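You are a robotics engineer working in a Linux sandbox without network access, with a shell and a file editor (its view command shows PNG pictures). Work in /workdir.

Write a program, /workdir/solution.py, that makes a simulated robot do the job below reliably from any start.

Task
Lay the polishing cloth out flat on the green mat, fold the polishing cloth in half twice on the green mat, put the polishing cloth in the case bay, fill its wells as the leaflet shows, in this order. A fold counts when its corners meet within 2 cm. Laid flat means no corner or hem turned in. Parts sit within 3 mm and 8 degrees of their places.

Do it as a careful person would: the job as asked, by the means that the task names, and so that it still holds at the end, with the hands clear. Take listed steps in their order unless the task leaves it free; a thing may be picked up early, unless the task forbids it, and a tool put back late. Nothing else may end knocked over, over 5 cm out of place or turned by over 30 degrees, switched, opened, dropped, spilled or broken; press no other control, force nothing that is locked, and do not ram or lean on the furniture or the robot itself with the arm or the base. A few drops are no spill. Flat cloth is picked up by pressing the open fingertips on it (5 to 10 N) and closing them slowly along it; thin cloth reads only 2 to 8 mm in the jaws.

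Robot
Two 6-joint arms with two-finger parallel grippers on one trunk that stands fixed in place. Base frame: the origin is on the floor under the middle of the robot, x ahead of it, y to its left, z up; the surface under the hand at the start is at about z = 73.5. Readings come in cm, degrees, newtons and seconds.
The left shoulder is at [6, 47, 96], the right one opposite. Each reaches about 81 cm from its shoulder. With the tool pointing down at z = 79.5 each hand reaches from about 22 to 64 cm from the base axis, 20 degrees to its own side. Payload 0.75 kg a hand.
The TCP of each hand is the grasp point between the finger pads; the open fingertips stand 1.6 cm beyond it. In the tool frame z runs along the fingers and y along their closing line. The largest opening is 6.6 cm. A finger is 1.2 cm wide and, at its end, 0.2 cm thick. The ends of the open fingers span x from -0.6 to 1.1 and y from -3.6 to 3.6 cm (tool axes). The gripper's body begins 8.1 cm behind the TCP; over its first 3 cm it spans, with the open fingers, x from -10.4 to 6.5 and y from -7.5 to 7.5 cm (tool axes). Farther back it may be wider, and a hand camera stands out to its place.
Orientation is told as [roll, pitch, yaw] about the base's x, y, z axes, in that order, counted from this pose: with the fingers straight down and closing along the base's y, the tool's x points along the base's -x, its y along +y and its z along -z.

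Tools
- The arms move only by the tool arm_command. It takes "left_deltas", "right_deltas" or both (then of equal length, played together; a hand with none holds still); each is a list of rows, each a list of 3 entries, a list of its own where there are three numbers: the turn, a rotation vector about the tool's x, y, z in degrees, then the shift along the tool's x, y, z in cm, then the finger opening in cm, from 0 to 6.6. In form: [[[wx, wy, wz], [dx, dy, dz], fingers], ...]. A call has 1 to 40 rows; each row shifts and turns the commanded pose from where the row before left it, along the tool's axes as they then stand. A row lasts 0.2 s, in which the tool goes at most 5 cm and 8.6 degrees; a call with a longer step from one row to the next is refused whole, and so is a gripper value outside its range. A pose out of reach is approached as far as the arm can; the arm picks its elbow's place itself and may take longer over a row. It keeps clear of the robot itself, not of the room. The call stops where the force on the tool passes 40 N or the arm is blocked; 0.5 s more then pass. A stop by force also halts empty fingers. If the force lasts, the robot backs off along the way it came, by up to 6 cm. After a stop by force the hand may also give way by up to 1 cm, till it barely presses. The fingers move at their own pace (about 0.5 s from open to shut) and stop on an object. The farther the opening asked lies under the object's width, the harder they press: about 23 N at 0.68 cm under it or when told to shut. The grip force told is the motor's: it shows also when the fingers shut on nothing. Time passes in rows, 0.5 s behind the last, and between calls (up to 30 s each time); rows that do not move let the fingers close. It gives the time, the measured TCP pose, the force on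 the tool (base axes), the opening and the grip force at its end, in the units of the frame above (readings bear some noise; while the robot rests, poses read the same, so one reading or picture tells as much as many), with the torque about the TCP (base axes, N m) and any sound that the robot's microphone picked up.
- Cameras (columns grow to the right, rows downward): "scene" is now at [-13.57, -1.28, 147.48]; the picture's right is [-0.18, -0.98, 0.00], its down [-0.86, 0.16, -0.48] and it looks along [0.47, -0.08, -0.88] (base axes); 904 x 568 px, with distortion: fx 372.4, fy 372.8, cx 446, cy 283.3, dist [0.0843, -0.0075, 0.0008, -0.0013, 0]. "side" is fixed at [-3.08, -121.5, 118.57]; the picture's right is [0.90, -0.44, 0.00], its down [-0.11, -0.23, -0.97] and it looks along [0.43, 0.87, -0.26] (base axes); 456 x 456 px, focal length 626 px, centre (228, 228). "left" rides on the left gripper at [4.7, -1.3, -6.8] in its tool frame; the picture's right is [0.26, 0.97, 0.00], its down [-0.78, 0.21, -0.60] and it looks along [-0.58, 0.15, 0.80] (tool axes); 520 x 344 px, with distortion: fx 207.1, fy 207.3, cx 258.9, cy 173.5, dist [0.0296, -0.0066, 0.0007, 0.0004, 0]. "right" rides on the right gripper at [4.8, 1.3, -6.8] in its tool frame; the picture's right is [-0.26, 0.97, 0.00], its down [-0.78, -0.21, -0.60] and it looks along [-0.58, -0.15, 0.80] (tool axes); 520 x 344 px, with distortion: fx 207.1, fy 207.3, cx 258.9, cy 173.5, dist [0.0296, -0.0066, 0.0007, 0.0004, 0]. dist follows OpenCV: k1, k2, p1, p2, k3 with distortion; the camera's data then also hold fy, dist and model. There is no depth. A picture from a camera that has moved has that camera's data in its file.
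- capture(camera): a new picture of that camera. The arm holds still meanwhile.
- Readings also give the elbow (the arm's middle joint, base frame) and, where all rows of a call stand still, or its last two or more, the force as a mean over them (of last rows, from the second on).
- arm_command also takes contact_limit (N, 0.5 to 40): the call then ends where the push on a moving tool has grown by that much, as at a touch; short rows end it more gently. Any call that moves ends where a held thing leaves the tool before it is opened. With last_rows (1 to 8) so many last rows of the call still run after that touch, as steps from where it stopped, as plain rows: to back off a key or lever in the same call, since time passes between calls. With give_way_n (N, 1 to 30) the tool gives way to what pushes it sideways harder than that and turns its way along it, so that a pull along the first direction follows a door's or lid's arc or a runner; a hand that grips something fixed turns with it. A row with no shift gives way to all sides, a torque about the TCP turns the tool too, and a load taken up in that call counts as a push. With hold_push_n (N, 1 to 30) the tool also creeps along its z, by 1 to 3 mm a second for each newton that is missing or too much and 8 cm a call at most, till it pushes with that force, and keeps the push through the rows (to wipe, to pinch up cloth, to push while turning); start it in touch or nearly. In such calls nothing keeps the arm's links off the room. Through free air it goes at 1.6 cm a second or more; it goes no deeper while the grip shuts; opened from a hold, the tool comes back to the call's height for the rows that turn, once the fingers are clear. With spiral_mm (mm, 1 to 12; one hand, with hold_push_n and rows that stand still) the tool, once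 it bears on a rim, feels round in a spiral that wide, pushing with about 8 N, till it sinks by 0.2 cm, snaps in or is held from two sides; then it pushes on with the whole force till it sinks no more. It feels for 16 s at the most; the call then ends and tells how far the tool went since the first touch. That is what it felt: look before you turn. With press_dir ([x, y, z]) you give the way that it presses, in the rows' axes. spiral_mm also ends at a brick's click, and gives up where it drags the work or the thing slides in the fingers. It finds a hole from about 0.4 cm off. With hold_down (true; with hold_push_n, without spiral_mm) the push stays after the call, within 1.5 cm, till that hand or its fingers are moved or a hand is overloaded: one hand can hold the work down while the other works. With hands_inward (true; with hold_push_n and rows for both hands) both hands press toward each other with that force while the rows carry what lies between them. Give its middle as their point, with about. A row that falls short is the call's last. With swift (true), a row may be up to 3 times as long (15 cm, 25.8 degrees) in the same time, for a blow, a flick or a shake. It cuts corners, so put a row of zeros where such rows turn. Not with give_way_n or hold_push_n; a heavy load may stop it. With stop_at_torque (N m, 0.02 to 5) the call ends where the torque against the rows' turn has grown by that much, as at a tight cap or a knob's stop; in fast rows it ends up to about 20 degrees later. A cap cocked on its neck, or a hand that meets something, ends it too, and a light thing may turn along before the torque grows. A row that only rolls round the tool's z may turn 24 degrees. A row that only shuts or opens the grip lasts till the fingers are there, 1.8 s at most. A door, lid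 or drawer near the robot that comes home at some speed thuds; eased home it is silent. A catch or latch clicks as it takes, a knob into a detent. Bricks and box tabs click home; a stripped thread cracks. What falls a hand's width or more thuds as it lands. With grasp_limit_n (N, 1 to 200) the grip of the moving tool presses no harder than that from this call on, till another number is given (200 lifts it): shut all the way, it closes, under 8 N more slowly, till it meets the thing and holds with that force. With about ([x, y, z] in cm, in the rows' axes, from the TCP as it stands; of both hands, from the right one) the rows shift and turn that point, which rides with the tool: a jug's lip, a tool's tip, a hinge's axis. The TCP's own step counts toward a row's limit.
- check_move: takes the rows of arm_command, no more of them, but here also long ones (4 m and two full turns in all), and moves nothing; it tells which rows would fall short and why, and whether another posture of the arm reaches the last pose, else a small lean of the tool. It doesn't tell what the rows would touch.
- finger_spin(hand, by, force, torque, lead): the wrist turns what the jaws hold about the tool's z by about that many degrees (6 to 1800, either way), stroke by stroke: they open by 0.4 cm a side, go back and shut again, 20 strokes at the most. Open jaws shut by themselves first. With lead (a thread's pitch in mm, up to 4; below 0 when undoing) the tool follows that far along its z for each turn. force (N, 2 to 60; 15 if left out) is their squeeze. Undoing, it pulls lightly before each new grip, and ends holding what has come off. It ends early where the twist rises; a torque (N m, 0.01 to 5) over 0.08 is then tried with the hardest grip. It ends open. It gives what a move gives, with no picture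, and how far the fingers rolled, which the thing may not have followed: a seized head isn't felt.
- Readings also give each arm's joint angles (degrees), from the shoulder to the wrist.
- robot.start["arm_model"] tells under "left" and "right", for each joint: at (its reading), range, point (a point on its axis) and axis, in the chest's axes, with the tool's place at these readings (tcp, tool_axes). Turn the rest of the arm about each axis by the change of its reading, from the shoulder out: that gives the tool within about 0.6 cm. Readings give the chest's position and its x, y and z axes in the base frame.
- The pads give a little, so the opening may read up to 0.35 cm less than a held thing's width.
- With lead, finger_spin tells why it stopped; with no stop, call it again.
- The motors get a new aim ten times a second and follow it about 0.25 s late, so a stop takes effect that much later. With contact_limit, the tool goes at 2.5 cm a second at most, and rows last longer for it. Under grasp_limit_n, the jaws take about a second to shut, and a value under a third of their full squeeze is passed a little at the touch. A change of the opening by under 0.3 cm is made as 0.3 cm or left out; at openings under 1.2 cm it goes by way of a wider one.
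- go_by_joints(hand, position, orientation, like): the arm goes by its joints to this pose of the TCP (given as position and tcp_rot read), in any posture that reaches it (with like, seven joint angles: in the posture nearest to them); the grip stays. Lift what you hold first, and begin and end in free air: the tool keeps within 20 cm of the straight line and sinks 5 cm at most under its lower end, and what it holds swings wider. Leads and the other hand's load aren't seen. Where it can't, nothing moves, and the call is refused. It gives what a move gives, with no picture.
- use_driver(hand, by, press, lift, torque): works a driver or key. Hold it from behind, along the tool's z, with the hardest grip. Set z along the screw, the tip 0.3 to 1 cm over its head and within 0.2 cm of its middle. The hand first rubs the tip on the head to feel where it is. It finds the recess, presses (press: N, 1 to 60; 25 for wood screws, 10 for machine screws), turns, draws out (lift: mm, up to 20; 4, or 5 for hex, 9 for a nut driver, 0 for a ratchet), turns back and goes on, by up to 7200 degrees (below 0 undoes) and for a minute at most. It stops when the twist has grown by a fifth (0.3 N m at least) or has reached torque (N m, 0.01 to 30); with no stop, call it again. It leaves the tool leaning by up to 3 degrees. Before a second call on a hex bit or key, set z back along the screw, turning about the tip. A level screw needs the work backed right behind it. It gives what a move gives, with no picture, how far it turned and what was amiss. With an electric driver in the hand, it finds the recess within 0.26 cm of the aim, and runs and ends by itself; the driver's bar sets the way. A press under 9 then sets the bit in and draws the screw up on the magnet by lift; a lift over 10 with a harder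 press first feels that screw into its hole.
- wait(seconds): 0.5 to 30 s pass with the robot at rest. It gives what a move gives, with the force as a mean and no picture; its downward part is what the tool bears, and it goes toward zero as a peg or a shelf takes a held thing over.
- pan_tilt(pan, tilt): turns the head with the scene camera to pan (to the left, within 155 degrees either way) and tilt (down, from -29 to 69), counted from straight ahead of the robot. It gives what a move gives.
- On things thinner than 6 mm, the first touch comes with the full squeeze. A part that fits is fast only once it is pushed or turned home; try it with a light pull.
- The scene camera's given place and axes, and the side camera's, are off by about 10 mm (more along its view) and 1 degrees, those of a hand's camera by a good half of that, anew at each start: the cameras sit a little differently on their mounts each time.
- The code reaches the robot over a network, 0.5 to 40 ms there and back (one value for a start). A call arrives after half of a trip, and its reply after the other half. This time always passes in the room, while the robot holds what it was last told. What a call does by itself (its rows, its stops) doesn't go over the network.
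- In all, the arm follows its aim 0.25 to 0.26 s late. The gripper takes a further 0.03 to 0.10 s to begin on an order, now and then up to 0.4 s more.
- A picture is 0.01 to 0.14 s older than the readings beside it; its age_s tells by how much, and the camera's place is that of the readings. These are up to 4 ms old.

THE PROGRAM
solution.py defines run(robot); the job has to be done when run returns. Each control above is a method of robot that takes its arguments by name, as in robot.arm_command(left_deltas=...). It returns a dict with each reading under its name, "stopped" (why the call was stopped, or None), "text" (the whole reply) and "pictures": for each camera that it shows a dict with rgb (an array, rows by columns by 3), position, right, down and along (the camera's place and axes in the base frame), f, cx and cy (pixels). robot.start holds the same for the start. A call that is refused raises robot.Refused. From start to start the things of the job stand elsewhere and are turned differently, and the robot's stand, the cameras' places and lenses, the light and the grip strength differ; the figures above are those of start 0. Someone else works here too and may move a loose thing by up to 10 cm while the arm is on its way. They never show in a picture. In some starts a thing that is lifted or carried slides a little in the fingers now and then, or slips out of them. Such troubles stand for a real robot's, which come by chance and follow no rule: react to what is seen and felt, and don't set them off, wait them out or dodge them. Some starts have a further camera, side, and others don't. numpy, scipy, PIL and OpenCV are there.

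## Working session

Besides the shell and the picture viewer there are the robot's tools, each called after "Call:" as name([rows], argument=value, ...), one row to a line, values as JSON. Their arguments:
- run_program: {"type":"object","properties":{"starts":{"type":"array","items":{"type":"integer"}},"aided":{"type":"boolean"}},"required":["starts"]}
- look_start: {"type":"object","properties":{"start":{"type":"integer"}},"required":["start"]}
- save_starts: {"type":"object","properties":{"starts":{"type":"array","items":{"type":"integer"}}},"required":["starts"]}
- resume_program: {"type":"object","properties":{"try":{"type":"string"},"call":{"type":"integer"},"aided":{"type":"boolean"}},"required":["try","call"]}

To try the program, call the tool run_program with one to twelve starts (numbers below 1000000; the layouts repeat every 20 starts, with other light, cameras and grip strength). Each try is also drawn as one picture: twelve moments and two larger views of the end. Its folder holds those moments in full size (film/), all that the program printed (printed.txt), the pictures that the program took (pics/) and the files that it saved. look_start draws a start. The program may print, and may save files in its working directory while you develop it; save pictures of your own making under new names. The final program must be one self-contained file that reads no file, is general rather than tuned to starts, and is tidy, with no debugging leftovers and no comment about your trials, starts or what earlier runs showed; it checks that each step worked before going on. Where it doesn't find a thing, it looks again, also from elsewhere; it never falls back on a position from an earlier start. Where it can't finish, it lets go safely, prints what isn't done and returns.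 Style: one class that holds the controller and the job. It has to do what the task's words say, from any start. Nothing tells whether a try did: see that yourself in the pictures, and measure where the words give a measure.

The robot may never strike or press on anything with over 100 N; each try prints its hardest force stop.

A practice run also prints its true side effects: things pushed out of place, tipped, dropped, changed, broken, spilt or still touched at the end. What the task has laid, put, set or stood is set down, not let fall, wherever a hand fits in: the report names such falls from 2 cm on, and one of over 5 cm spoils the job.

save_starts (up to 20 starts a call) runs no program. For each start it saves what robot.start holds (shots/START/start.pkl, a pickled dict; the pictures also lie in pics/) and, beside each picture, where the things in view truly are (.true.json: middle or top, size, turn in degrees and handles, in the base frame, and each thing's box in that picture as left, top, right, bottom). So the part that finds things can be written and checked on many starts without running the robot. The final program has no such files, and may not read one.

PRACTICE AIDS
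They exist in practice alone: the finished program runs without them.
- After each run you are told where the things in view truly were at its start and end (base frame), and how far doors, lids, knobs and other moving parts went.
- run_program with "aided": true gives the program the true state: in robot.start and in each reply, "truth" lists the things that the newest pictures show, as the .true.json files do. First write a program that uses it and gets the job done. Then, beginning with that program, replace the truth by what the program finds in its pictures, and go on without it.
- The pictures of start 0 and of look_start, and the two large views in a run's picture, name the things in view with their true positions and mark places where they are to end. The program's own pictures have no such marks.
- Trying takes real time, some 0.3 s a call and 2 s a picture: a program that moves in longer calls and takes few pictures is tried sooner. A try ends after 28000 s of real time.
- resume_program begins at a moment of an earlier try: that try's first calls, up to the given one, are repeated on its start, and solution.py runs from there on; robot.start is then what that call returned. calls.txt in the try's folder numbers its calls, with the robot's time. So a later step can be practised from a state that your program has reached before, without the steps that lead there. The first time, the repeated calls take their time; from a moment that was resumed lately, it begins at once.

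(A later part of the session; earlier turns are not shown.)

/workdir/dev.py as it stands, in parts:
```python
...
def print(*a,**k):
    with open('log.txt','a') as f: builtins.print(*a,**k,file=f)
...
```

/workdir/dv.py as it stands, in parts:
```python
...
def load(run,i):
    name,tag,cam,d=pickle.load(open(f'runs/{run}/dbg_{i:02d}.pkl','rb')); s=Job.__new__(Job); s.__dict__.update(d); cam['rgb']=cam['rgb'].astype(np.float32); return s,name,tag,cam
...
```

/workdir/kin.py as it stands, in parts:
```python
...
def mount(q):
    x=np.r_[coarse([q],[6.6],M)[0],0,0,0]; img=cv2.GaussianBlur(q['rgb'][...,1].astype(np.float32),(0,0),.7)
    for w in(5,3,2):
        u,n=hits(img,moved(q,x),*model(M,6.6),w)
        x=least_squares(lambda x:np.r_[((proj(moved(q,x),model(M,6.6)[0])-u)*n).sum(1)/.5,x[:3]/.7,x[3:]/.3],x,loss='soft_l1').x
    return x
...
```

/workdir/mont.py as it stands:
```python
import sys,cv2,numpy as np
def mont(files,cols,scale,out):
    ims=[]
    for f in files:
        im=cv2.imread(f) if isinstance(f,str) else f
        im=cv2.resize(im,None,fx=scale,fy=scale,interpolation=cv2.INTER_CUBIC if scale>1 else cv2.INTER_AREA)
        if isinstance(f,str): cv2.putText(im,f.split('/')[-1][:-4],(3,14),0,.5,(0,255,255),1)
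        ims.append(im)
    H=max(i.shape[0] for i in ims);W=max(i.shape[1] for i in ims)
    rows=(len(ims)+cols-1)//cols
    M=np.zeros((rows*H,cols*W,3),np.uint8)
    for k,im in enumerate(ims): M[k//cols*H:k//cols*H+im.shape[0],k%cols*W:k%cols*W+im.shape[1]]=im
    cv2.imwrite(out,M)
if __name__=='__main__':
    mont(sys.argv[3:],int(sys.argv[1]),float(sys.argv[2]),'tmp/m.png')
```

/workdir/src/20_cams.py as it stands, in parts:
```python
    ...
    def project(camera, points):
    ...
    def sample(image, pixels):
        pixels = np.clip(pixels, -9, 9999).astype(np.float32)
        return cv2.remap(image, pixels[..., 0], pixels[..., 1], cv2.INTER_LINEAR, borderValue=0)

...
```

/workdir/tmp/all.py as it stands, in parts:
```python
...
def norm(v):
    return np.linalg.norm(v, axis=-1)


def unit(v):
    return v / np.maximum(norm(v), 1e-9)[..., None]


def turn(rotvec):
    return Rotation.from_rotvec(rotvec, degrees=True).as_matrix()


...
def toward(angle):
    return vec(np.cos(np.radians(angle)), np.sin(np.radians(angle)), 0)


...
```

```bash
cd /workdir; cat src/30_cloth_sight.py src/40_cloth_hand.py src/45_flat.py
```

```text
    # ------------------------------------------------------ seeing the cloth

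    def behind_fingers(self, camera):
        """The pixels of a hand's picture that its fingers cover."""
        point, axes = self.pose_behind(camera)
        gap = self.reading[camera["name"] + "_opening"] / 2
        shape = np.array([[x, gap + y, z] for xs, ys, z in (((-0.6, 0.6), (-0.1, 0.3), 0.1), ((-2.4, 1.7), (0, 2.4), -5))
                          for x in xs for y in ys])
        covered = np.zeros(camera["rgb"].shape[:2], np.uint8)
        for side in (1, -1):
            pixels = self.project(camera, point + (shape * vec(1, side, 1)) @ axes.T)
            cv2.fillConvexPoly(covered, cv2.convexHull(np.clip(pixels, -999, 1999).astype(np.int32)), 1)
        return covered

    def cloth_outline(self, camera, centre=None, z=MAT_Z + 0.1):
        """The cloth's outline from above, anticlockwise in steps of 0.2, and which of it is in plain view.

        With a centre, only the part near it. None if no cloth shows.
        """
        if centre is None:
            cell, (x, y) = 0.125, np.meshgrid(np.arange(-30, 32, 0.125), np.arange(-24, 52, 0.125))
        else:
            middle = (centre - self.mat) @ self.mat_axes
            cell, (x, y) = 0.06, np.meshgrid(*(middle[i] + np.arange(-11, 11, 0.06) for i in (0, 1)))
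        ground = np.stack([x, y, np.full_like(x, z - MAT_Z)], -1) @ self.mat_axes.T + self.mat
        pixels = self.project(camera, ground)
        rgb = cv2.GaussianBlur(self.sample(camera["rgb"], pixels), (0, 0), 1)
        plain = 1 - (self.behind_fingers(camera) if camera["name"] in HANDS else 0 * camera["rgb"][..., 0])
        plain = (self.sample(plain.astype(np.float32), pixels) > 0.99).astype(np.uint8)
        red, blue = self.chroma(rgb)
        over_mat = np.maximum(abs(x), abs(y)) < MAT / 2 - 0.6
        mask = np.where(over_mat, (red > 0.06) & (rgb[..., 0] > 35), (red > 0.29) & (red - blue > 0.62)) & plain
        mask = cv2.morphologyEx(mask, cv2.MORPH_CLOSE, np.ones((5, 5), np.uint8))
        outlines = cv2.findContours(mask, cv2.RETR_EXTERNAL, cv2.CHAIN_APPROX_NONE)[0]
        outline = max(outlines, key=cv2.contourArea, default=None)
        if outline is None or cv2.contourArea(outline) * cell ** 2 < (60 if centre is None else 6):
            return None
        if cv2.contourArea(outline, oriented=True) < 0:
            outline = outline[::-1]
        cells = outline[:, 0, 1], outline[:, 0, 0]
        plain = cv2.erode(plain, np.ones((7, 7), np.uint8), borderValue=0)[cells]
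        points = sum(np.roll(ground[cells], shift, 0) for shift in (-2, -1, 0, 1, 2)) / 5
        length = np.r_[0, np.cumsum(norm(np.roll(points, -1, 0) - points))]
        stations = np.arange(0, length[-1], 0.2)
        points = np.stack([np.interp(stations, length[:-1], points[:, i]) for i in range(3)], -1)
        return points, np.interp(stations, length[:-1], plain) > 0.9

    @staticmethod
    def corners_of(outline):
        """The outline's corners: tip, inward heading, angle, blunt (tip to outline) and both straight runs."""
        points, plain = outline
        ahead, behind = (unit(np.roll(points, shift, 0) - points) for shift in (-12, 12))
        sharp = np.where(np.cross(ahead, behind)[:, 2] > 0, (ahead * behind).sum(1), -1)
        peaks = sharp >= np.max([np.roll(sharp, shift) for shift in range(-10, 11)], 0)
        corners = []
        for i in np.flatnonzero(peaks & (sharp > -0.75) & plain):
            lines = []
            for way in (1, -1):
                run = (i + way * np.arange(4, 160)) % len(points)
                near = points[run[:15]][plain[run[:15]]]
                if len(near) < 7:
                    break
                along = np.linalg.svd(near - near.mean(0))[2][0]
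                along = along * np.sign(along @ (near[-1] - near[0]))
                off = np.abs(np.cross(along, points[run] - near.mean(0))[:, 2])
                bent = np.flatnonzero(off > 0.25 + 0.016 * np.arange(len(run)))
                lines.append((near.mean(0), along, 0.2 * (4 + (bent[0] if len(bent) else len(run)))))
            if len(lines) < 2 or abs(np.cross(lines[0][1], lines[1][1])[2]) < 0.3:
                continue
            (a, u, run_ahead), (b, v, run_behind) = lines
            tip = a + u * np.cross(b - a, v)[2] / np.cross(u, v)[2]
            blunt = norm(points - tip).min()
            corners.append({"tip": tip if blunt < 0.8 else points[i], "yaw": heading(u + v), "blunt": blunt,
                            "angle": np.degrees(np.arccos(u @ v)), "runs": (run_ahead, run_behind)})
        return corners

    @staticmethod
    def corner_doubt(corner):
        """How unlike a true corner of the cloth this is; under 1 it is a good one."""
        return (abs(corner["angle"] - 88) / 25 + max(0, corner["blunt"] - 0.3) / 0.4
                + max(0, 6 - min(corner["runs"])) / 4 + max(0, 12 - max(corner["runs"])) / 20)

    def see_cloth(self):
        """The cloth's outline, corners (the best first), area and enclosing box; None if it does not show."""
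        self.park()
        outline = self.cloth_outline(self.look("scene"))
        if outline is None:
            return None
        flat = outline[0][:, :2].astype(np.float32)
        box = cv2.minAreaRect(flat)
        return {"outline": outline[0], "corners": sorted(self.corners_of(outline), key=self.corner_doubt),
                "area": cv2.contourArea(flat), "sides": sorted(box[1]),
                "box": np.array([at_height(p, MAT_Z) for p in cv2.boxPoints(box)])}

    def box_corner(self, sight, way):
        """The cloth's corner that lies farthest along the heading way; its doubt is high if it is amiss."""
        ideal = max(sight["box"], key=lambda p: p @ toward(way))
        corner = min(sight["corners"], key=lambda c: norm(c["tip"] - ideal), default=None)
        if corner is None or norm(corner["tip"] - ideal) > 4:
            return {"tip": ideal, "yaw": way + 180, "blunt": 4, "angle": 90, "runs": (0, 0)}
        return corner

    def overhang(self, sight):
        return np.abs((sight["outline"] - self.mat) @ self.mat_axes)[:, :2].max() - MAT / 2

    def corner_from_hand(self, hand, corner):
        """The same corner as the hand's camera shows it, or None."""
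        outline = self.cloth_outline(self.look(hand), corner["tip"])

        def unlike(other):
            return norm(other["tip"] - corner["tip"]) / 3 + abs(wrap(other["yaw"] - corner["yaw"])) / 60

        best = min(self.corners_of(outline) if outline else [], key=unlike, default=None)
        return best if best and unlike(best) < 1.3 else None

    # ----------------------------------------------------- handling the cloth

    def surface(self, point):
        return MAT_Z if np.abs((point - self.mat) @ self.mat_axes)[:2].max() < MAT / 2 else TABLE_Z

    def corner_spot(self, hand, corner, inset, skew=0):
        """Where and how to pinch a corner with level fingertips, best across its middle line; or None."""
        point = corner["tip"] + toward(corner["yaw"]) * inset
        point = at_height(point, self.surface(point))
        out = self.bearing(hand, point)
        options = []
        for change in range(-180, 180, 10):
            yaw = corner["yaw"] + skew + change
            if abs(wrap(yaw - out)) > 130:
                continue
            way = np.sign(np.cos(np.radians(yaw - out)))
            for lean in range(0, 39 if way > 0 else 31, 2):
                if self.reaches(hand, point - UP * 1.2, tool_axes(yaw, lean * way)):
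                    if self.clearance(point, tool_axes(yaw, lean * way)) > 0.8:
                        options.append((lean / 2 + abs(wrap(change, 180)) + abs(wrap(yaw - out)) / 20, yaw, lean * way))
                    break
        return (point, tool_axes(*min(options)[1:])) if options else None

    def touch_down(self, spots):
        """Bring the fingertips down on {hand: (point, axes)} and press them on."""
        for height in (3.2, 2.4, 1.8, 1.3, 0.9, 0.6):
            self.steer({h: (point + UP * height, axes) for h, (point, axes) in spots.items()})
        free = {h: self.reading[h + "_ft_force"][2] for h in spots}
        sink = {h: self.pose(h)[0][2] - point[2] + 0.35 for h, (point, _) in spots.items()}
        for _ in range(4):
            self.play(self.route([{h: (self.aim(h)[0] - UP * sink[h], self.aim(h)[1], None) for h in spots}], 0.6))
            sink = {h: 0.3 * (self.reading[h + "_ft_force"][2] - free[h] < 6) for h in spots}
            if not any(sink.values()):
                break

    def holds_cloth(self, hand):
        return self.opening[hand] == 0 and self.reading[hand + "_opening"] > 0.06

    def pinch(self, spots):
        """Press the open fingers on {hand: (point, axes)}, shut them and lift a little; True if all hold."""
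        self.touch_down(spots)
        self.grip({h: [0, 0] for h in spots})
        self.play(self.route([{h: (point + UP * 2.6, axes, 0) for h, (point, axes) in spots.items()}], 0.8))
        self.grip({h: [0] for h in spots})
        self.trace("pinch", spots)
        return all(self.holds_cloth(h) for h in spots)

    def take_corners(self, corners, inset=1.1):
        """Pinch {hand: corner} and lift them a little; False if one cannot be had."""
        corners = dict(corners)
        for more, skew in ((0, 0), (0.3, 0), (0.5, 40), (0.8, -40)):
            spots = {h: self.corner_spot(h, corners[h], inset + more, skew) for h in corners if not self.holds_cloth(h)}
            if None in spots.values():
                return False
            self.approach({h: (point + UP * 4.5, axes) for h, (point, axes) in spots.items()}, OPEN)
            for h in spots:
                corners[h] = self.corner_from_hand(h, corners[h])
                spots[h] = corners[h] and self.corner_spot(h, corners[h], inset + more, skew)
                if spots[h] is None:
                    return False
                self.grip_turn[h] = yaw_of(spots[h][1]) - corners[h]["yaw"]
            self.approach({h: (point + UP * 4, axes) for h, (point, axes) in spots.items()}, 4.6 + 2 * more)
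            self.pinch(spots)
            if all(self.holds_cloth(h) for h in corners):
                return True
        return False

    def held_station(self, hand, point, inward, least=0):
        """The station at which the held corner's middle line points inward, as far as the wrist turns."""
        yaw, out = self.station(hand)[1], self.bearing(hand, point)
        return point, np.clip(yaw + wrap(inward + self.grip_turn[hand] - yaw), out - 140, out + 140), least

    def let_go(self, *hands, opening=5.5):
        """Open the fingers and lift them off the cloth."""
        self.let_go_at = [self.pose(h)[0] for h in hands if self.holds_cloth(h)]
        self.grip({h: np.minimum([2, 4, 5.5, 5.5], opening) for h in hands})
        self.play(self.route([{h: (self.aim(h)[0] + UP * 6, self.aim(h)[1], None) for h in hands}], 1.7))

    def put_down(self):
        """Lower whatever the hands still hold of the cloth toward the mat's middle, and let go."""
        holding = [h for h in HANDS if self.holds_cloth(h)]
        if len(holding) == 1 and self.pose(holding[0])[0][2] > MAT_Z + 6:
            hand = holding[0]
            self.park(*(h for h in HANDS if h != hand))
            _, yaw, _ = self.station(hand)
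            self.carry([{hand: (vec(self.mat[0] - 8, self.mat[1] / 2, MAT_Z + 1), yaw, 0)}])
        elif holding:
            self.carry([{h: (at_height(point, MAT_Z + 1), yaw, lean)
                         for h, (point, yaw, lean) in zip(holding, map(self.station, holding))}], 1.5)
        if holding:
            self.let_go(*holding)

    def hand_gap(self):
        return norm(self.pose("left")[0] - self.pose("right")[0])

    def draw_taut(self, stations_at, span, most):
        """Part the hands till the cloth between them holds them back; gives the span that it allows."""
        for span in np.arange(span, most, 0.7):
            if not self.carry([stations_at(span)], 1) or span - self.hand_gap() > 1.9:
                break
        return self.hand_gap() - 0.3

    def trace(self, tag, hands):
        pass

    # ----------------------------------------------------- laying it out flat

    def is_flat(self, sight, doubt=1.3):
        corners = [self.box_corner(sight, way) for way in (45, 135, 225, 315)]
        return (sight["area"] > 826 and self.overhang(sight) < 0.4 and abs(wrap(corners[0]["yaw"] + 135)) < 25
                and max(map(self.corner_doubt, corners)) < doubt)

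    def own_doubt(self, corner):
        """Like corner_doubt, but a corner that a hand has just let go of is trusted, however it is bent."""
        known = any(norm((corner["tip"] - point)[:2]) < 3.2 for point in self.let_go_at)
        return min(self.corner_doubt(corner), 1.0 if known else np.inf)

    def hem_to_take(self, sight):
        """Two corners that look like the ends of one hem, and the side on which the cloth lies; or None."""
        corners = [c for c in sight["corners"] if self.own_doubt(c) < 2.6]
        within = {h: [c for c in corners if self.corner_spot(h, c, 1.1)] for h in HANDS}
        options = []
        for left in within["left"]:
            for right in within["right"]:
                hem = left["tip"] - right["tip"]
                if not 22 < norm(hem) < 31.5 or abs(wrap(heading(hem) - 90)) > 75:
                    continue
                line = right["tip"] + hem * np.linspace(0.1, 0.9, 9)[:, None]
                astray = norm(line[:, None] - sight["outline"]).min(1).max()
                way = -np.sign(np.cross(hem, sight["outline"].mean(0) - right["tip"])[2])
                cost = self.own_doubt(left) + self.own_doubt(right) + astray / 2 + max(0, 27 - norm(hem)) / 3
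                options.append((cost - 0.7 * way, {"left": left, "right": right}, way))
        best = min(options, key=lambda option: option[0], default=None)
        return best[1:] if best and best[0] < 5 else None

    def draw_out(self, sight, inset=1.1, corner=None):
        """Draw the cloth across the mat by one corner, which straightens the hems that meet there."""
        goal = vec(np.clip(self.mat[0] - 13, 34, 39), np.clip(self.mat[1] - 12, -5, 4), MAT_Z)

        def cost(option):
            hand, c = option
            return (self.corner_doubt(c) + abs(wrap(heading(c["tip"] - goal) - c["yaw"])) / 100
                    + (c["tip"][0] - goal[0]) / 30 + (hand == "right"))

        options = [(h, c) for c in ([corner] if corner else sight["corners"]) for h in HANDS
                   if self.corner_spot(h, c, inset)]
        if not options:
            return
        hand, corner = min(options, key=cost)
        self.trace("draw out %s" % (corner["tip"] - self.mat), [])
        if not self.take_corners({hand: corner}, inset):
            return
        start, yaw, _ = self.station(hand)
        if norm(start - goal) < 20 or inset > 2 or hand == "right":
            top = vec(goal[0] + 8, goal[1] + (24 if hand == "left" else 10), MAT_Z + 34)
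            self.carry([{hand: (start + UP * 6, yaw, 0)}, {hand: (top, yaw, 30)}])
            start = top
        back = heading(start - goal)
        self.carry([{hand: self.held_station(hand, at_height(goal + toward(back) * gap, z), back)}
                    for gap, z in ((6, MAT_Z + 3), (2.5, MAT_Z + 0.8), (0, MAT_Z + 0.3))])
        self.trace("dragged", [hand])

    def hem_stations(self, x, y, height, span, way, least=0):
        """Both hands on a hem that lies across at x, with the cloth toward way (1 ahead, -1 behind)."""
        return {h: self.held_station(h, vec(x, y + SIDE[h] * span / 2, MAT_Z + height), -SIDE[h] * (90 - 45 * way),
                                     least) for h in HANDS}

    def laying_line(self):
        """The y at which to lay the cloth: within reach of both hands, its corners clear of the parts."""
        def cost(y):
            corner = {"tip": vec(self.mat[0] - 15.5, y - 15.5, MAT_Z), "yaw": 45}
            spot = self.corner_spot("right", corner, 1.1)
            return abs(y - 3) + (50 if spot is None else abs(wrap(yaw_of(spot[1]) - 45, 180)) / 5)

        return min(self.mat[1] + np.arange(-2, 2.6, 0.5), key=cost)

    def lay_out(self, corners, way):
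        """Hang the cloth from two corners, swing its lower hem out and draw the rest flat behind it."""
        y, height = self.laying_line(), CLOTH + 2.5
        if not self.take_corners(corners):
            return
        start, end, run = (self.mat[0] + 15, self.mat[0] - 15.5, 12) if way > 0 else (self.mat[0] - 20, self.mat[0] + 11, 9)
        while self.ways_along([self.hem_stations(start, y, height, CLOTH - 2, way)] * 2) is None:
            start -= 0.5 * way
        x = start - way * run
        lifted = {h: (point + UP * 4, yaw, lean) for h, (point, yaw, lean) in zip(HANDS, map(self.station, HANDS))}
        gap = np.clip(self.hand_gap(), 20, 24)
        if not (self.carry([lifted, self.hem_stations(x, y, CLOTH - 7, gap, way, 25)], 3.5)
                and self.carry([self.hem_stations(x, y, CLOTH + 3, 25, way, 25)], 1.4)):
            return
        span = self.draw_taut(lambda span: self.hem_stations(x, y, CLOTH + 3, span, way, 25), 25.7, 34) - 0.2
        self.trace("hang %.1f" % span, HANDS)
        if not all(self.holds_cloth(h) for h in HANDS):
            return
        span = min(span, CLOTH - 1)
        while self.ways_along([self.hem_stations(end, y, 0.3, span, way)] * 2) is None:
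            end += 0.5 * way
        farthest = self.ways_along([self.hem_stations(start, y, height, CLOTH - 2, way)] * 2)[0]
        lean = max(25, *(lean_of(axes) for _, axes, _ in farthest.values()))
        self.carry([self.hem_stations(x, y, height, span, way, lean)], 1)
        self.carry([self.hem_stations(start + (end - start) * part, y, z, span, way, lean * (1 - part))
                    for part, z in ((0, height), (0.8, 6), (0.93, 1.5), (1, 0.3))], 4.6)
        self.trace("laid", HANDS)
        if all(self.holds_cloth(h) and self.pose(h)[0][2] < MAT_Z + 3 for h in HANDS):
            self.let_go(*HANDS)

    def lay_flat(self):
        """Lay the cloth out till it is seen to lie flat on the mat; gives that sight, or None."""
        laid = 0
        for attempt in range(12):
            sight = self.see_cloth()
            if sight is None:
                return None
            if self.is_flat(sight, 1.3 if attempt < 6 else 2.2):
                return sight
            hem = self.hem_to_take(sight) if laid < 4 or sight["area"] > 760 else None
            laid = laid + 1 if hem else 0
            if hem:
                self.lay_out(*hem)
            else:
                self.draw_out(sight)
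            self.put_down()
        return None
```

```bash
cd /workdir; cat src/50_fold.py; cat runs/072_start0/log.txt | cut -c1-420 | head -70
```

```text
    # --------------------------------------------------------------- folding

    def level_spot(self, hand, point, yaw, least=0, skew=0):
        """A pose on the mat with level fingertips, or None.

        It leans along its yaw as the reach needs, and turns up to skew away from the shoulder where that helps.
        """
        options = []
        for change in np.arange(0, skew + 1, 10):
            turned = yaw + change * np.sign(wrap(self.bearing(hand, point) - yaw))
            for lean in range(least, 43, 2):
                spot = at_height(point, MAT_Z + 0.1 + 0.49 * np.sin(np.radians(lean))), tool_axes(turned, lean)
                if self.reaches(hand, spot[0] - UP * 1.2, spot[1]):
                    if self.clearance(*spot, 4.8) > 0.6:
                        options.append((lean + change, spot))
                    break
        return min(options, key=lambda option: option[0])[1] if options else None

    def look_placed(self, hand):
        """A hand's picture, with the arm's error learnt anew from the mat's edges in it."""
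        camera = self.look(hand)
        change, seen = self.fit_camera(camera, self.mat_edges(), (12, 5, 2), vec(0.5, 0.5, 0.4, 1.5, 1.5, 1.5))
        if np.sort(seen.reshape(4, -1).sum(1))[1] >= 5:
            self.note_arm_error(hand, camera["read"], self.pose_behind(self.moved(camera, change)))
        return self.mounted(camera, self.true_pose(hand, *camera["read"]))

    def edge_middle(self, camera, middle, inward, slack_ahead=0.5):
        """The middle of a full-length edge of the cloth, as this camera shows it near middle; or None.

        What the edge lacks of its length lies in waves; slack_ahead is their share beyond the middle.
        """
        outline = self.cloth_outline(camera)
        if outline is None:
            return None
        along = np.cross(UP, inward)
        along *= np.sign(along[0])
        u, v = ((outline[0][outline[1]] - middle) @ axis for axis in (along, inward))
        near = v[(abs(u) < 3) & (abs(v) < 3)]
        if len(near) < 8:
            return None
        v = v - np.median(near)
        ends = [u[(abs(u - end * CLOTH / 2) < 3) & (v > 1.2) & (v < 4.5)] for end in (1, -1)]
        if min(len(end) for end in ends) < 6:
            return None
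        far, close = (np.median(end) for end in ends)
        self.trace("edge %.2f" % (far - close), [])
        slack = max(0, CLOTH + 0.2 - (far - close))
        return middle + along * ((far + close) / 2 + slack * (slack_ahead - 0.5)) + inward * np.median(near)

    def ridge_stations(self, centre, across, span, height, least=0):
        """Both hands facing each other on a ridge that runs from right to left with the heading across."""
        return {h: self.held_station(h, at_height(centre + toward(across) * SIDE[h] * span / 2, MAT_Z + height),
                                     across + 90 + 90 * SIDE[h], least) for h in HANDS}

    def edge_near(self, camera, point, inward):
        """The point moved along inward onto the cloth's edge, as this camera shows it; or None."""
        outline = self.cloth_outline(camera, point)
        if outline is None:
            return None
        u, v = ((outline[0][outline[1]] - point) @ axis for axis in (np.cross(UP, inward), inward))
        near = v[(abs(u) < 3) & (abs(v) < 2.5)]
        return point + inward * np.median(near) if len(near) >= 8 else None

    def ridge_path(self, end, across, span, way, least):
        """The stations that hang a doubled cloth up by its ridge, swing it out and lay it, the ridge at end."""
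        return [self.ridge_stations(end - toward(way) * back, across, span, height, least)
                for back, height in ((13, 17), (19, 15.5), (11, 8.3), (5, 3.5), (0, 1.2))]

    def strip_spots(self, hem, fold):
        """Where the hands take the once folded cloth: the left one at the hems, the right one near the fold."""
        across = unit(hem - fold)
        left = self.level_spot("left", hem, heading(across), 10)
        if left is None:
            return None
        least = min(40, 2 * round(lean_of(left[1]) / 2) + 14)
        right = self.level_spot("right", fold + across * 2.1, heading(across), least, 30)
        return right and {"left": left, "right": right}

    def fold_once(self, sight):
        """Lift the flat cloth by the middles of its side hems and lay it down doubled; True if it was laid."""
        middles = {h: (self.box_corner(sight, 45 * SIDE[h])["tip"] + self.box_corner(sight, 135 * SIDE[h])["tip"]) / 2
                   for h in HANDS}
        across = unit(middles["left"] - middles["right"])
        inward = {h: -across * SIDE[h] for h in HANDS}
        self.approach({h: (p + UP * 14, self.leaning(h, p + UP * 14, heading(inward[h]))) for h, p in middles.items()}, OPEN)
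        spots = {}
        for h in HANDS:
            middle = self.edge_middle(self.look_placed(h), middles[h], inward[h], 0.1)
            self.trace("middle %s %s" % (middles[h] - self.mat, middle is not None and middle - self.mat), [])
            spots[h] = None if middle is None else self.level_spot(h, middle + inward[h] * 1.1, heading(inward[h]), 0, 30)
            if spots[h] is None:
                return False
            self.grip_turn[h] = 0
        self.approach({h: (point + UP * 4, axes) for h, (point, axes) in spots.items()}, 4.8)
        if not self.pinch(spots):
            return False
        span, centre = self.hand_gap(), (spots["left"][0] + spots["right"][0]) / 2

        def path(end, span):
            stations = self.ridge_path(end, 90, span, 180, 20)
            return stations[:-1] + [self.ridge_stations(end, 90, span, 1.0)]

        def cost(end):
            spots = self.strip_spots(end + vec(14.6, 0, 0), end - vec(0.6, 0, 0))
            if spots is None:
                return 200
            effort = lean_of(spots["left"][1]) + lean_of(spots["right"][1]) / 2 + abs(yaw_of(spots["right"][1]))
            return effort + abs(end[1] - self.mat[1]) + 40 * max(0, 1 - self.room_along(path(end, span + 0.5)))

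        end = min((vec(max(self.mat[0] - 16.8, 32), self.mat[1] + y, MAT_Z) for y in np.arange(-3, 3.1)), key=cost)
        self.trace("strip at %s cost %.0f" % (end - self.mat, cost(end)), [])
        if not self.carry([self.ridge_stations(centre, heading(across), span, z) for z in (8, 17)] + path(end, span)[:1], 1.7):
            return False
        span = self.draw_taut(lambda span: path(end, span)[0], span, span + 6)
        if not (all(self.holds_cloth(h) for h in HANDS) and self.carry(path(end, span)[1:], 3.5)):
            return False
        self.trace("laid", HANDS)
        self.let_go(*HANDS)
        return True

    def slide_back(self, hand, spot, shift):
        """Press the open fingertips on the top layer and slide it by shift."""
        point, axes = spot
        self.touch_down({hand: spot})
        start, way = self.pose(hand)[0], unit(shift)
        for _ in range(12):
            gone = at_height(self.pose(hand)[0] - start, 0)
            rest = norm(shift) - gone @ way
            if rest < 0.15:
                break
            drift = gone - way * (gone @ way)
            self.move(hand, self.aim(hand)[0] + way * np.clip(rest, 0.3, 0.8) - drift * 1.5, step=0.4)
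        end = self.pose(hand)[0]
        self.trace("slid %s" % (end - start), [])
        self.play(self.route([{hand: (at_height(end, self.aim(hand)[0][2]), axes, None)},
                              {hand: (end + UP * 3.5, axes, None)}], 0.8))

    def take_strip(self, sight):
        """Pinch the once folded cloth across its middle; True if both hands hold it."""
        hem, fold = ((self.box_corner(sight, way)["tip"] + self.box_corner(sight, -way)["tip"]) / 2 for way in (45, 135))
        across = unit(hem - fold)
        spots = self.strip_spots(hem, fold)
        if spots is None:
            return False

        def hover(left, right):
            return {h: (place, spots[h][1], 4.6) for h, place in (("left", left), ("right", right))}

        self.approach({h: place[:2] for h, place in hover(hem + UP * 12 - across * 3, fold + UP * 12 - across * 7).items()}, OPEN)
        hem = self.edge_near(self.look_placed("left"), hem, across)
        fold = self.edge_near(self.look_placed("right"), fold, across)
        if hem is None or fold is None:
            return False
        self.play(self.route([hover(hem + UP * 4.5 - across * 1.6, fold + UP * 10 - across * 7)], 3))
        self.slide_back("left", (spots["left"][0] + across * ((hem - spots["left"][0]) @ across - 1.6), spots["left"][1]),
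                        -across * self.SLIDE)
        self.play(self.route([hover(hem + UP * 4, fold + UP * 4), {"left": (None, None, None)}], 3))
        hem, fold = self.edge_near(self.look("left"), hem, across), self.edge_near(self.look("right"), fold, across)
        spots = None if hem is None or fold is None else self.strip_spots(hem - across * self.INSET, fold)
        if spots is None:
            return False
        self.grip_turn = {"left": 180, "right": 0}
        return self.pinch(spots)

    SLIDE, INSET = 1.4, 0.0

    def fold_again(self, sight):
        """Lift the once folded cloth across its middle and lay it down with the new fold toward the case."""
        if not self.take_strip(sight):
            return False
        span = self.hand_gap() - 0.2

        def path(end, across):
            return [dict(station, left=station["left"][:2] + (0,))
                    for station in self.ridge_path(end, across, span, across - 90, 25)]

        def cost(place):
            end, across = place
            square = np.array([end + toward(across) * side + toward(across + 90) * back
                               for side in (-8.7, 6.7) for back in (-0.5, 15.2)])
            if np.abs((square - self.mat) @ self.mat_axes)[:, :2].max() > MAT / 2 - 0.2:
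                return np.inf
            spot = self.level_spot("right", end - toward(across), across, 0, 10)
            room = -99 if spot is None else self.room_along(path(end, across))
            lean = 50 if room < -9 else lean_of(self.leaning("left", *path(end, across)[-1]["left"]))
            return lean / 3 + across / 10 - (end - self.mat) @ vec(0.6, 0.2, 0) + 40 * max(0, 1 - room)

        places = [(self.on_mat(x, y), across) for x in (-3.5, -2, -0.5) for y in range(-13, 3) for across in (30, 45)
                  if abs(self.mat[1] + y - 3) < 6]
        end, across = min(places, key=cost)
        self.trace("square at %s %d cost %.0f" % (end - self.mat, across, cost((end, across))), [])
        lifted = self.play(self.route([{h: (self.aim(h)[0] + UP * 14, self.aim(h)[1], None) for h in HANDS}], 1.5))
        if not (lifted and self.carry(path(end, across)[:1], 1.5) and self.carry(path(end, across)[1:], 3)):
            return False
        self.trace("laid", HANDS)
        self.let_go(*HANDS, opening=2)
        self.fold_heading = across - 90
        return True

    def stow_cloth(self, sight, bay):
        """Pinch the folded cloth's last fold and draw it over the case's rim into the bay."""
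        hand = "right"
        ends = [self.box_corner(sight, self.fold_heading + way)["tip"] for way in (45, -45)]
        middle, yaw = (ends[0] + ends[1]) / 2, heading(ends[0] - ends[1])
        inward = toward(yaw + 90)
        spot = self.level_spot(hand, middle + inward * 0.7, yaw, 0, 10)
        if spot is None:
            return False
        self.approach({hand: (middle + UP * 7, spot[1])}, OPEN)
        for bite in (2.0, 2.4, 2.8):
            middle = self.edge_near(self.look_placed(hand), middle, inward)
            spot = None if middle is None else self.level_spot(hand, middle + inward * (bite - 0.6) / 2, yaw, 0, 10)
            if spot is None:
                return False
            self.approach({hand: (spot[0] + UP * 4.5, spot[1])}, bite + 0.6)
            if self.pinch({hand: spot}):
                break
            self.approach({hand: (middle + UP * 7, spot[1])}, OPEN)
        else:
            return False
        self.grip_turn[hand] = yaw_of(spot[1]) - heading(inward)
        tail, stations = middle + inward * 11, []
        for x, y, z in ((4.5, 14, 4.5), (3.5, 7, 4.5), (1.5, 0, 4.5), (0.6, -4, 3), (0.4, -6, 1.8)):
            point = at_height(bay + vec(x, y, 0), MAT_Z + z)
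            while self.leaning(hand, point - UP, None) is None or lean_of(self.leaning(hand, point - UP, None)) > 40:
                point = point - toward(self.bearing(hand, point)) * 0.5
            tail = point + unit(at_height(tail - point, 0)) * 11
            stations.append({hand: self.held_station(hand, point, heading(tail - point))})
        if not self.carry(stations, 1.5):
            return False
        self.trace("laid", [hand])
        self.let_go(hand, opening=3)
        return True
[183] case 0.92 seen 296 [  5.67 -36.05   2.2 ] yaw 0.5 t=242.3
[183] dust blower 0.74 [ -9.07 -33.39  -0.2 ] t=242.3
[183] lens spray 0.70 [-17.92 -34.08  -0.2 ] t=242.3
[183] dusting brush 0.50 [ -8.43 -39.67  -0.2 ] t=242.3
[183] swab tube 0.71 [-17.4 -23.5  -0.2] t=242.3
[183] grease pot 0.75 [ -9.54 -26.67  -0.2 ] t=242.3
[183] green filter 0.90 [ -0.97 -55.89  -0.2 ] t=242.3
[183] red filter 0.77 [-13.49 -44.61  -0.2 ] t=242.3
[185] case seen 288 change [0.86 1.44 0.56 0.15 0.74 0.06] t=245.6
[187] dust blower seen 0.80 moved [-0.53  0.6   0.  ] t=248.1
[190] dust blower seen 0.78 moved [-0.04 -0.04  0.  ] t=250.2
[198] at part, off [ 0.04  0.12 -0.01] t=256.1 | r at [ -9.6 -32.7   3.3] lag [-0.3 -0.5 -0.4] yaw 48 lean 3 F [1.7, 2.1, 3.7] op 5.57 gf 0.1
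[200] lifted t=259.0 | r at [-10.4 -33.2  13.9] lag [0.6 0.  0.9] yaw 48 lean 1 F [-0.6, -0.1, -5.6] op 3.02 gf 23.0
[202] case seen 114 change [ 0.55  0.96  0.07 -0.87  0.34  0.65] t=261.4
[207] case seen 60 change [-0.27  0.07 -0.08 -0.52 -1.05  0.31] t=265.2
[220] settled in 13, off [-0.05 -0.01  0.  ] t=274.8
[224] lowered F-3 [ 0.   -0.02  2.6 ] F-1 [-0.01 -0.05  2.6 ] F0 [0.05 0.03 2.61] F1 [ 0.1  -0.03  2.51] F3 t=277.9
[226] case seen 50 change [ 0.06 -0.05  0.01  0.26  0.16 -0.06] t=278.9
[230] settled in 4, off [-0.03  0.03 -0.16] t=282.0
[235] lowered F-3 [0.01 0.13 2.45] F-2 [0.09 0.16 2.39] F-1 [-0.04  0.08  2.23] F0 [-0.04  0.07  2.22] F0 [0.06 0.06 2.2 ] F3 t=285.7
[237] case seen 47 change [ 0.07 -0.04 -0.03  0.28  0.22 -0.03] t=286.6
[240] settled in 3, off [-0.02 -0.02  0.02] t=288.9
[246] lowered F-3 [ 0.01 -0.02  2.63] F-2 [0.2  0.11 2.63] F-1 [0.01 0.06 2.47] F0 [-0.11  0.01  2.45] F-1 [-0.06  0.02  2.32] F1 [ 0.22 -0.22  2.31] F3 t=293.4
[248] case seen 48 change [-0.07 -0.01 -0.   -0.08 -0.11  0.07] t=294.4
[256] lens spray seen 0.91 moved [-0.25  0.38  0.  ] t=302.4
[259] lens spray seen 0.87 moved [ 0.04 -0.02  0.  ] t=304.5
[267] at part, off [-0.    0.03  0.01] t=310.5 | r at [-18.1 -33.7   3.4] lag [-0.3 -0.4 -0.4] yaw 34 lean 3 F [0.8, 1.4, 3.4] op 4.8 gf 0.0
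[269] lifted t=313.4 | r at [-18.8 -34.4  14.2] lag [0.4 0.4 0.7] yaw 33 lean 1 F [-0.7, -1.2, -5.3] op 2.67 gf 23.2
[271] case seen 69 change [-0.3   0.2  -0.03 -0.11 -0.79 -0.33] t=315.9
[276] case seen 37 change [ 0.77 -0.41 -0.15  1.63  2.87  1.17] t=319.7
[282] settled in 6, off [-0.04  0.03  0.09] t=324.2
[287] lowered F-3 [0.01 0.02 2.7 ] F-1 [0.14 0.01 2.72] F-1 [ 0.17 -0.04  2.65] F-1 [-0.02 -0.13  2.58] F0 [ 0.15 -0.06  2.5 ] F2 t=327.9
[289] case seen 32 change [-0.14 -0.23 -0.04  0.69 -0.27 -0.45] t=328.8
[298] settled in 9, off [-0.03  0.03  0.03] t=335.5
[302] lowered F-5 [0.36 0.09 2.72] F-4 [ 0.1  -0.25  2.68] F-3 [-0.08 -0.12  2.68] F-1 [ 0.12 -0.12  2.69] F1 t=338.9
[304] case seen 32 change [ 0.07 -0.17 -0.12  0.73  0.09  0.32] t=339.6
[318] settled in 14, off [ 0.03 -0.08 -0.04] t=349.9
[326] lowered F0 [ 0.12 -0.08  2.57] F1 [ 0.05 -0.01  2.47] F2 [-0.04 -0.02  2.16] F1 [-0.19 -0.1   1.78] F0 [ 0.   -0.14  1.63] F2 [ 0.13 -0.1   1.6 ] F5 [0.37 0.03 1.55] F5 [0.25 0.03 1.56] F7 t=356.0
[328] case seen 35 change [-0.14  0.12  0.05 -0.22 -0.26  0.07] t=357.1
[336] dusting brush seen 0.80 moved [-0.46  0.56  0.  ] t=364.6
[339] dusting brush seen 0.77 moved [0.   0.06 0.  ] t=366.6
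[346] at part, off [ 0.1   0.01 -0.  ] t=371.9 | r at [ -8.8 -39.    2.6] lag [-0.4 -0.1 -0.5] yaw 19 lean 0 F [0.5, -0.2, 3.3] op 3.87 gf 0.1
[348] lifted t=374.8 | r at [ -9.7 -39.2  13.4] lag [0.4 0.1 0.7] yaw 20 lean 2 F [-0.8, 0.8, -5.5] op 1.78 gf 22.2
[350] case seen 95 change [0.05 0.17 0.02 0.02 0.26 0.22] t=376.7
[355] case seen 73 change [-0.14 -0.08 -0.06 -0.26 -0.56 -0.27] t=380.4
[369] settled in 14, off [-0.06  0.03  0.23] t=391.0
[380] lowered F1 [-0.06  0.01  2.61] F2 [ 0.2  -0.01  2.42] F3 [0.34 0.04 2.25] F2 [-0.02 -0.02  2.07] F2 [ 0.   -0.01  1.88] F4 [ 0.05 -0.01  1.63] F4 [-0.02 -0.04  1.24] F2 [0.07 0.02 0.81] F4 [0.02 0.   0.29] F3 [0.01 0.01 0.14] F6 [0.07 0.04 0.09] F12 t=399.0
[381] case seen 48 change [-0.04  0.1  -0.02 -0.13 -0.5  -0.05] t=399.0
[389] swab tube seen 0.88 moved [-0.42  0.33  0.  ] t=407.3
[392] swab tube seen 0.88 moved [-0.03 -0.06  0.  ] t=408.8
[398] at part, off [0.14 0.09 0.02] t=413.3 | r at [-17.7 -23.1   4. ] lag [-0.4 -0.2 -0.4] yaw 45 lean 1 F [1.7, 2.0, 2.9] op 4.26 gf 0.1
[400] lifted t=416.6 | r at [-18.2 -23.8  14.7] lag [0.1 0.5 0.8] yaw 44 lean 1 F [0.2, -0.7, -5.6] op 2.06 gf 22.5
[402] case seen 79 change [-0.14 -0.32 -0.03  0.42 -0.53 -0.2 ] t=419.2
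[407] case seen 43 change [-0.05 -0.48  0.25  1.39 -0.12 -1.02] t=422.9
[410] settled in 3, off [-0.02 -0.01 -0.01] t=425.3
[419] lowered F0 [0.4  0.12 2.57] F2 [0.14 0.04 2.37] F2 [0.04 0.   2.18] F2 [ 0.07 -0.    1.95] F3 [ 0.06 -0.05  1.65] F3 [ 0.03 -0.05  1.36] F3 [ 0.04 -0.05  0.83] F3 [ 0.07 -0.1   0.48] F7 [ 0.15 -0.06  0.45] F10 t=431.9
[420] case seen 30 change [-0.13  0.37 -0.12 -1.   -0.24  0.64] t=431.9
[428] grease pot seen 1.00 moved [-0.14  0.25  0.  ] t=439.7
[431] grease pot seen 0.92 moved [-0.08 -0.16  0.  ] t=441.4
[436] at part, off [-0.08 -0.21 -0.09] t=445.1 | r at [ -9.8 -26.8   1.8] lag [ 0.   0.4 -0.2] yaw 35 lean 0 F [-8.7, -5.9, 2.8] op 5.66 gf 0.1
[438] lifted t=448.0 | r at [-10.2 -26.9  12.4] lag [0.4 0.5 1. ] yaw 35 lean 2 F [-1.2, -0.2, -5.0] op 3.49 gf 23.1
[440] case seen 92 change [ 0.22 -0.29 -0.05  0.94  0.76 -0.01] t=450.1
[445] case seen 52 change [-0.02  0.16 -0.12 -0.7   0.12 -0.28] t=453.8
[457] settled in 12, off [ 0.06 -0.01 -0.05] t=462.7
[469] lowered F-4 [0.13 0.01 2.56] F-1 [0.19 0.05 2.56] F1 [0.26 0.1  2.56] F1 [-0.07 -0.14  2.32] F2 [ 0.04 -0.1   1.93] F1 [ 0.07 -0.09  1.76] F2 [ 0.01 -0.09  1.56] F4 [ 0.02 -0.09  1.23] F3 [ 0.02 -0.07  0.74] F3 [-0.01 -0.09  0.3 ] F4 [ 0.04 -0.09  0.11] F8 [ 0.06 -0.11  0.08] F15 t=471.6
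[470] case seen 42 change [-0.04  0.12  0.01 -0.07 -0.34 -0.06] t=471.6
[478] green filter seen 0.99 moved [-0.3  -0.52  0.  ] t=478.6
[481] green filter seen 0.90 moved [0.   0.32 0.  ] t=480.4
[485] at part, off [ 0.1   0.08 -0.02] t=483.4 | r at [ -1.2 -56.    1.7] lag [-0.2 -0.1 -0.4] yaw -3 lean 0 F [3.2, -1.2, 3.5] op 5.18 gf 0.1
[487] lifted t=486.2 | r at [ -2.1 -55.7  12.1] lag [ 0.7 -0.4  1.1] yaw -2 lean 2 F [-0.6, 0.3, -6.2] op 2.98 gf 23.2
```

```bash
cd /workdir; rm -f tmp/m.png; python3 dv.py 072_start0 1,6,11,14,17,20,25,26 4; ls runs/072_start0/dbg_* | wc -l
```

```text
29
```

View /workdir/tmp/m.png

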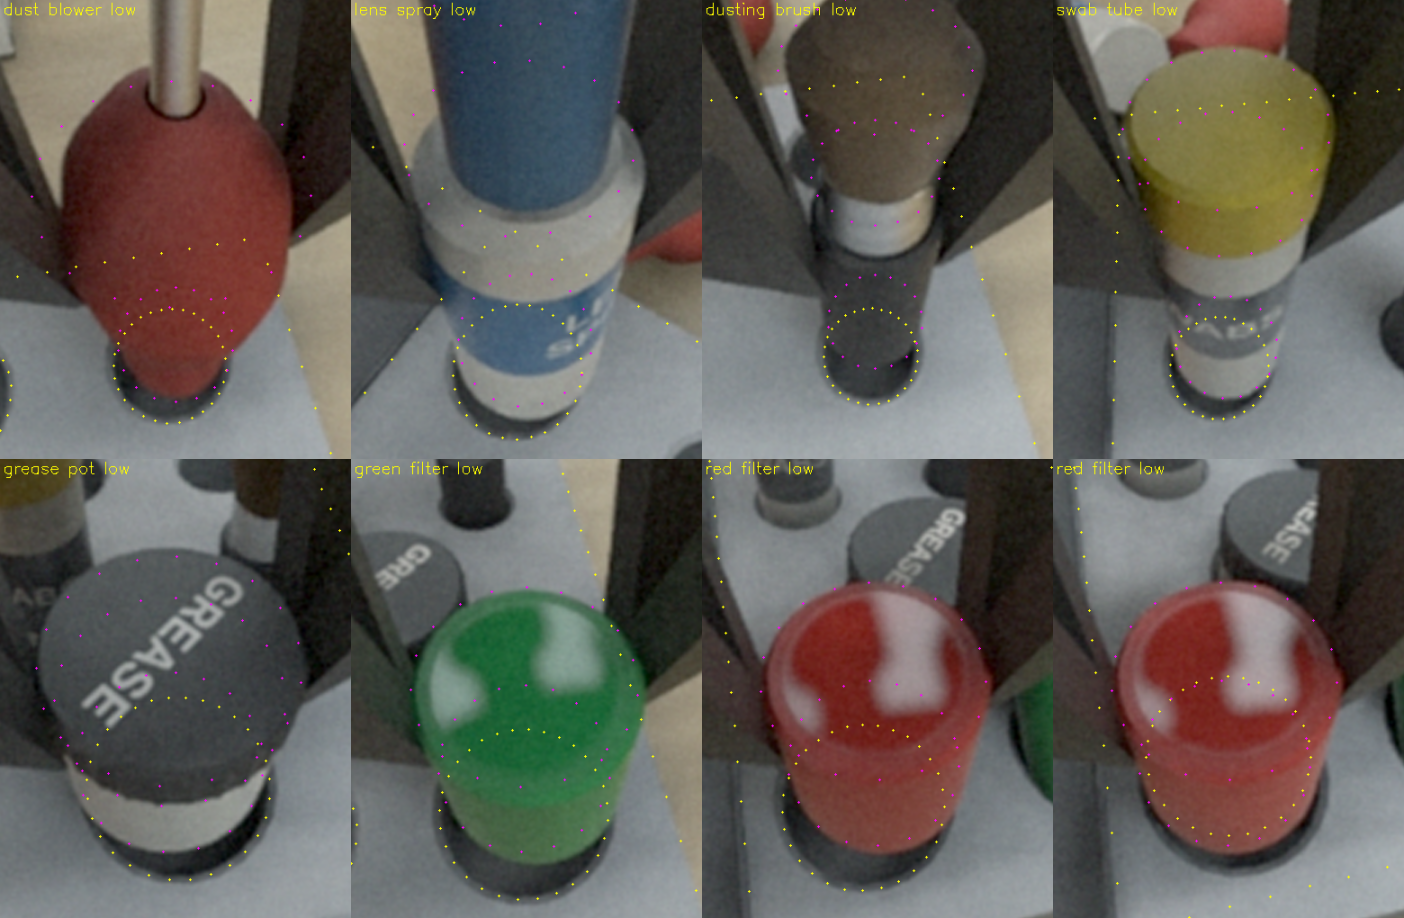

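```bash
cd /workdir; cat > tmp/ih.py <<'EOF'
from dv import *
import time
RINGS={"dust blower":((0,1.2,60),(7.0,0.38,110),(8.8,0.3,180)),
"lens spray":((0,1.4,70),(2.8,1.4,70),(5.3,1.4,60),(6.4,0.9,80),(8.8,0.9,180)),
"dusting brush":((0,.92,70),(4,.8,70),(5.3,.75,70),(7.2,.9,180)),
"swab tube":((0,1.1,70),(2.2,1.1,70),(4.9,1.1,60),(6.5,1.15,60),(7.6,1.15,180)),
"grease pot":((0,1.78,60),(2.6,1.85,60),(3.6,1.85,180)),
"green filter":((0,1.6,60),(3.2,1.6,180)),"red filter":((0,1.6,60),(3.2,1.6,180))}
def tensor(cam):
    log=cv2.GaussianBlur(np.log(cam['rgb']+12),(0,0),1.0)
    gx,gy=(cv2.Sobel(log,-1,*d,scale=1/8) for d in ((1,0),(0,1)))
    return np.stack([(gx*gx).mean(-1),2*(gx*gy).mean(-1),(gy*gy).mean(-1)],-1)
def model(s,name,rings):
    P,T,W=[],[],[]
    for z,r,span in rings:
        n=12 if span<150 else 20
        for a in np.linspace(-span,span,n,endpoint=span<180):
            P.append(toward(a)*r+UP*z); T.append(toward(a+90)); W.append(2 if z==0 else 1)
    return np.array(P),np.array(T),np.array(W,float)
def fit(s,name,cam,rings=None,held=None):
    view=dict(cam,at=s.mount['right'][0],axes=s.mount['right'][1]); S=tensor(cam)
    foot,axis=held or s.held
    near=unit(np.cross(axis,np.cross(view['at']-foot,axis))); F=np.stack([near,np.cross(axis,near),axis])
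    P,T,W=model(s,name,rings or RINGS[name]); P=foot+P@F; T=T@F
    t=unit(s.project(view,P+T*.01)-s.project(view,P)); Q=np.stack([t[:,1]**2,-t[:,0]*t[:,1],t[:,0]**2],-1)
    best=np.zeros(4)
    for half,count in ((vec(1,0,1.2,18),(21,1,13,13)),(vec(.15,.1,.3,3),(7,5,7,7)),(vec(.05,.04,.1,1),(5,5,5,5))):
        C=best+np.stack(np.meshgrid(*(np.linspace(-h,h,n) for h,n in zip(half,count))),-1).reshape(-1,4)
        R=turn(C[:,3:]*vec(0,1,0))
        X=P@R.transpose(0,2,1)+C[:,None,:3]
        g=np.sqrt(np.maximum((s.sample(S,s.project(view,X))*Q).sum(-1),0))
        sc=(g/(g+0.05))@W/W.sum(); tot=sc-0.02*np.minimum(norm(C/vec(.5,.2,.4,6)),3)
        best=C[tot.argmax()]
    R=turn(best[3]*vec(0,1,0)); k=tot.argmax()
    return (R@foot+best[:3],R@axis),sc[k],best,s.project(view,X[k]),g[k]
def pic(s,name,tag,cam,px,g,Z=2):
    im=np.clip(255*(cam['rgb']/255)**0.7,0,255).astype(np.uint8)[...,::-1].copy(); im=cv2.resize(im,None,fx=Z,fy=Z,interpolation=cv2.INTER_CUBIC)
    for q,v in zip(px,g): cv2.circle(im,tuple(((q+.5)*Z-.5).round().astype(int).tolist()),1,(0,255,255) if v>.03 else (255,0,255),-1)
    im=im[10*Z:300*Z,180*Z:320*Z][::-1,::-1].copy(); cv2.putText(im,name+' '+tag,(3,16),0,.5,(0,255,255)); return im
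EOF
cat > tmp/x.py <<'EOF'
exec(open('tmp/ih.py').read())
ims=[]
for i in range(29):
    s,name,tag,cam=load('072_start0',i); t0=time.time()
    held,sc,b,px,g=fit(s,name,cam); print(i,name,tag,'%.2f'%sc,b,'foot',held[0],'%.2f'%(time.time()-t0))
    if i in (0,1,5,6,10,11,14,17,20,25): ims.append(pic(s,name,tag,cam,px,g))
mont(ims,5,1,'tmp/m.png')
EOF
rm -f tmp/m.png; python3 - < tmp/x.py
```

```text
0 dust blower high 0.67 [-0.07 -0.08 -0.15 -1.5 ] foot [ 0.13 -0.08  3.33] 0.05
1 dust blower low 0.65 [-0.05 -0.12 -0.05  0.5 ] foot [ 0.28 -0.12  3.42] 0.04
2 dust blower low 0.66 [-0.05 -0.1  -0.1  -0.5 ] foot [ 0.22 -0.1   3.38] 0.05
3 dust blower low 0.65 [-0.05 -0.08 -0.15 -1.  ] foot [ 0.19 -0.08  3.33] 0.05
4 dust blower in 0.64 [-0.05 -0.08 -0.15 -1.  ] foot [ 0.19 -0.08  3.33] 0.05
5 lens spray high 0.58 [ 0.4   0.   -0.45 -1.  ] foot [0.5  0.   3.07] 0.07
6 lens spray low 0.69 [ 0.38  0.02 -0.45 -1.5 ] foot [0.45 0.02 3.07] 0.06
7 lens spray low 0.62 [ 0.38  0.02 -0.45 -0.5 ] foot [0.51 0.02 3.06] 0.06
8 lens spray low 0.62 [ 0.38  0.01 -0.45 -0.5 ] foot [0.51 0.01 3.06] 0.06
9 lens spray in 0.61 [ 0.38  0.02 -0.45 -0.5 ] foot [0.51 0.02 3.06] 0.06
10 dusting brush high 0.67 [-0.1  -0.05 -0.1   1.5 ] foot [ 0.06 -0.05  2.67] 0.05
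11 dusting brush low 0.57 [-0.1 -0.1  0.   2.5] foot [ 0.11 -0.1   2.77] 0.05
12 dusting brush in 0.68 [-0.27 -0.03 -0.1  -2.5 ] foot [-0.3  -0.03  2.68] 0.05
13 swab tube high 0.63 [-0.25 -0.06 -0.1  -6.5 ] foot [-0.56 -0.06  4.03] 0.06
14 swab tube low 0.67 [-0.05 -0.03  0.    0.  ] foot [ 0.11 -0.03  4.13] 0.06
15 swab tube in 0.64 [-0.1  -0.03 -0.05 -1.  ] foot [-0.01 -0.03  4.09] 0.06
16 grease pot high 0.72 [ -0.27  -0.05  -0.05 -15.5 ] foot [-0.94 -0.05  1.86] 0.05
17 grease pot low 0.77 [ 0.   -0.03 -0.15  2.5 ] foot [-0.04 -0.03  1.88] 0.05
18 grease pot in 0.63 [-0.1  -0.05 -0.1  -3.  ] foot [-0.34 -0.05  1.91] 0.04
19 green filter high 0.63 [ 0.2  -0.07 -0.05 -0.5 ] foot [ 0.28 -0.07  1.8 ] 0.04
20 green filter low 0.69 [ 0.2  -0.07 -0.1   1.5 ] foot [ 0.34 -0.07  1.75] 0.04
21 green filter low 0.57 [ 0.2  -0.07 -0.1   0.  ] foot [ 0.29 -0.07  1.75] 0.04
22 green filter low 0.57 [ 0.2  -0.07 -0.1  -0.5 ] foot [ 0.28 -0.07  1.75] 0.04
23 green filter in 0.58 [ 0.18 -0.08 -0.05  0.5 ] foot [ 0.28 -0.08  1.8 ] 0.04
24 red filter high 0.68 [ 0.1  -0.05 -0.05  0.5 ] foot [ 0.11 -0.05  1.79] 0.04
25 red filter low 0.69 [ 0.1  -0.03  0.    1.  ] foot [ 0.12 -0.03  1.84] 0.04
26 red filter low 0.73 [ 0.13 -0.05 -0.05  1.  ] foot [ 0.15 -0.05  1.79] 0.04
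27 red filter low 0.74 [ 0.13 -0.05 -0.05  1.  ] foot [ 0.15 -0.05  1.79] 0.04
28 red filter in 0.73 [ 0.13 -0.05 -0.1   1.  ] foot [ 0.15 -0.05  1.74] 0.04
```

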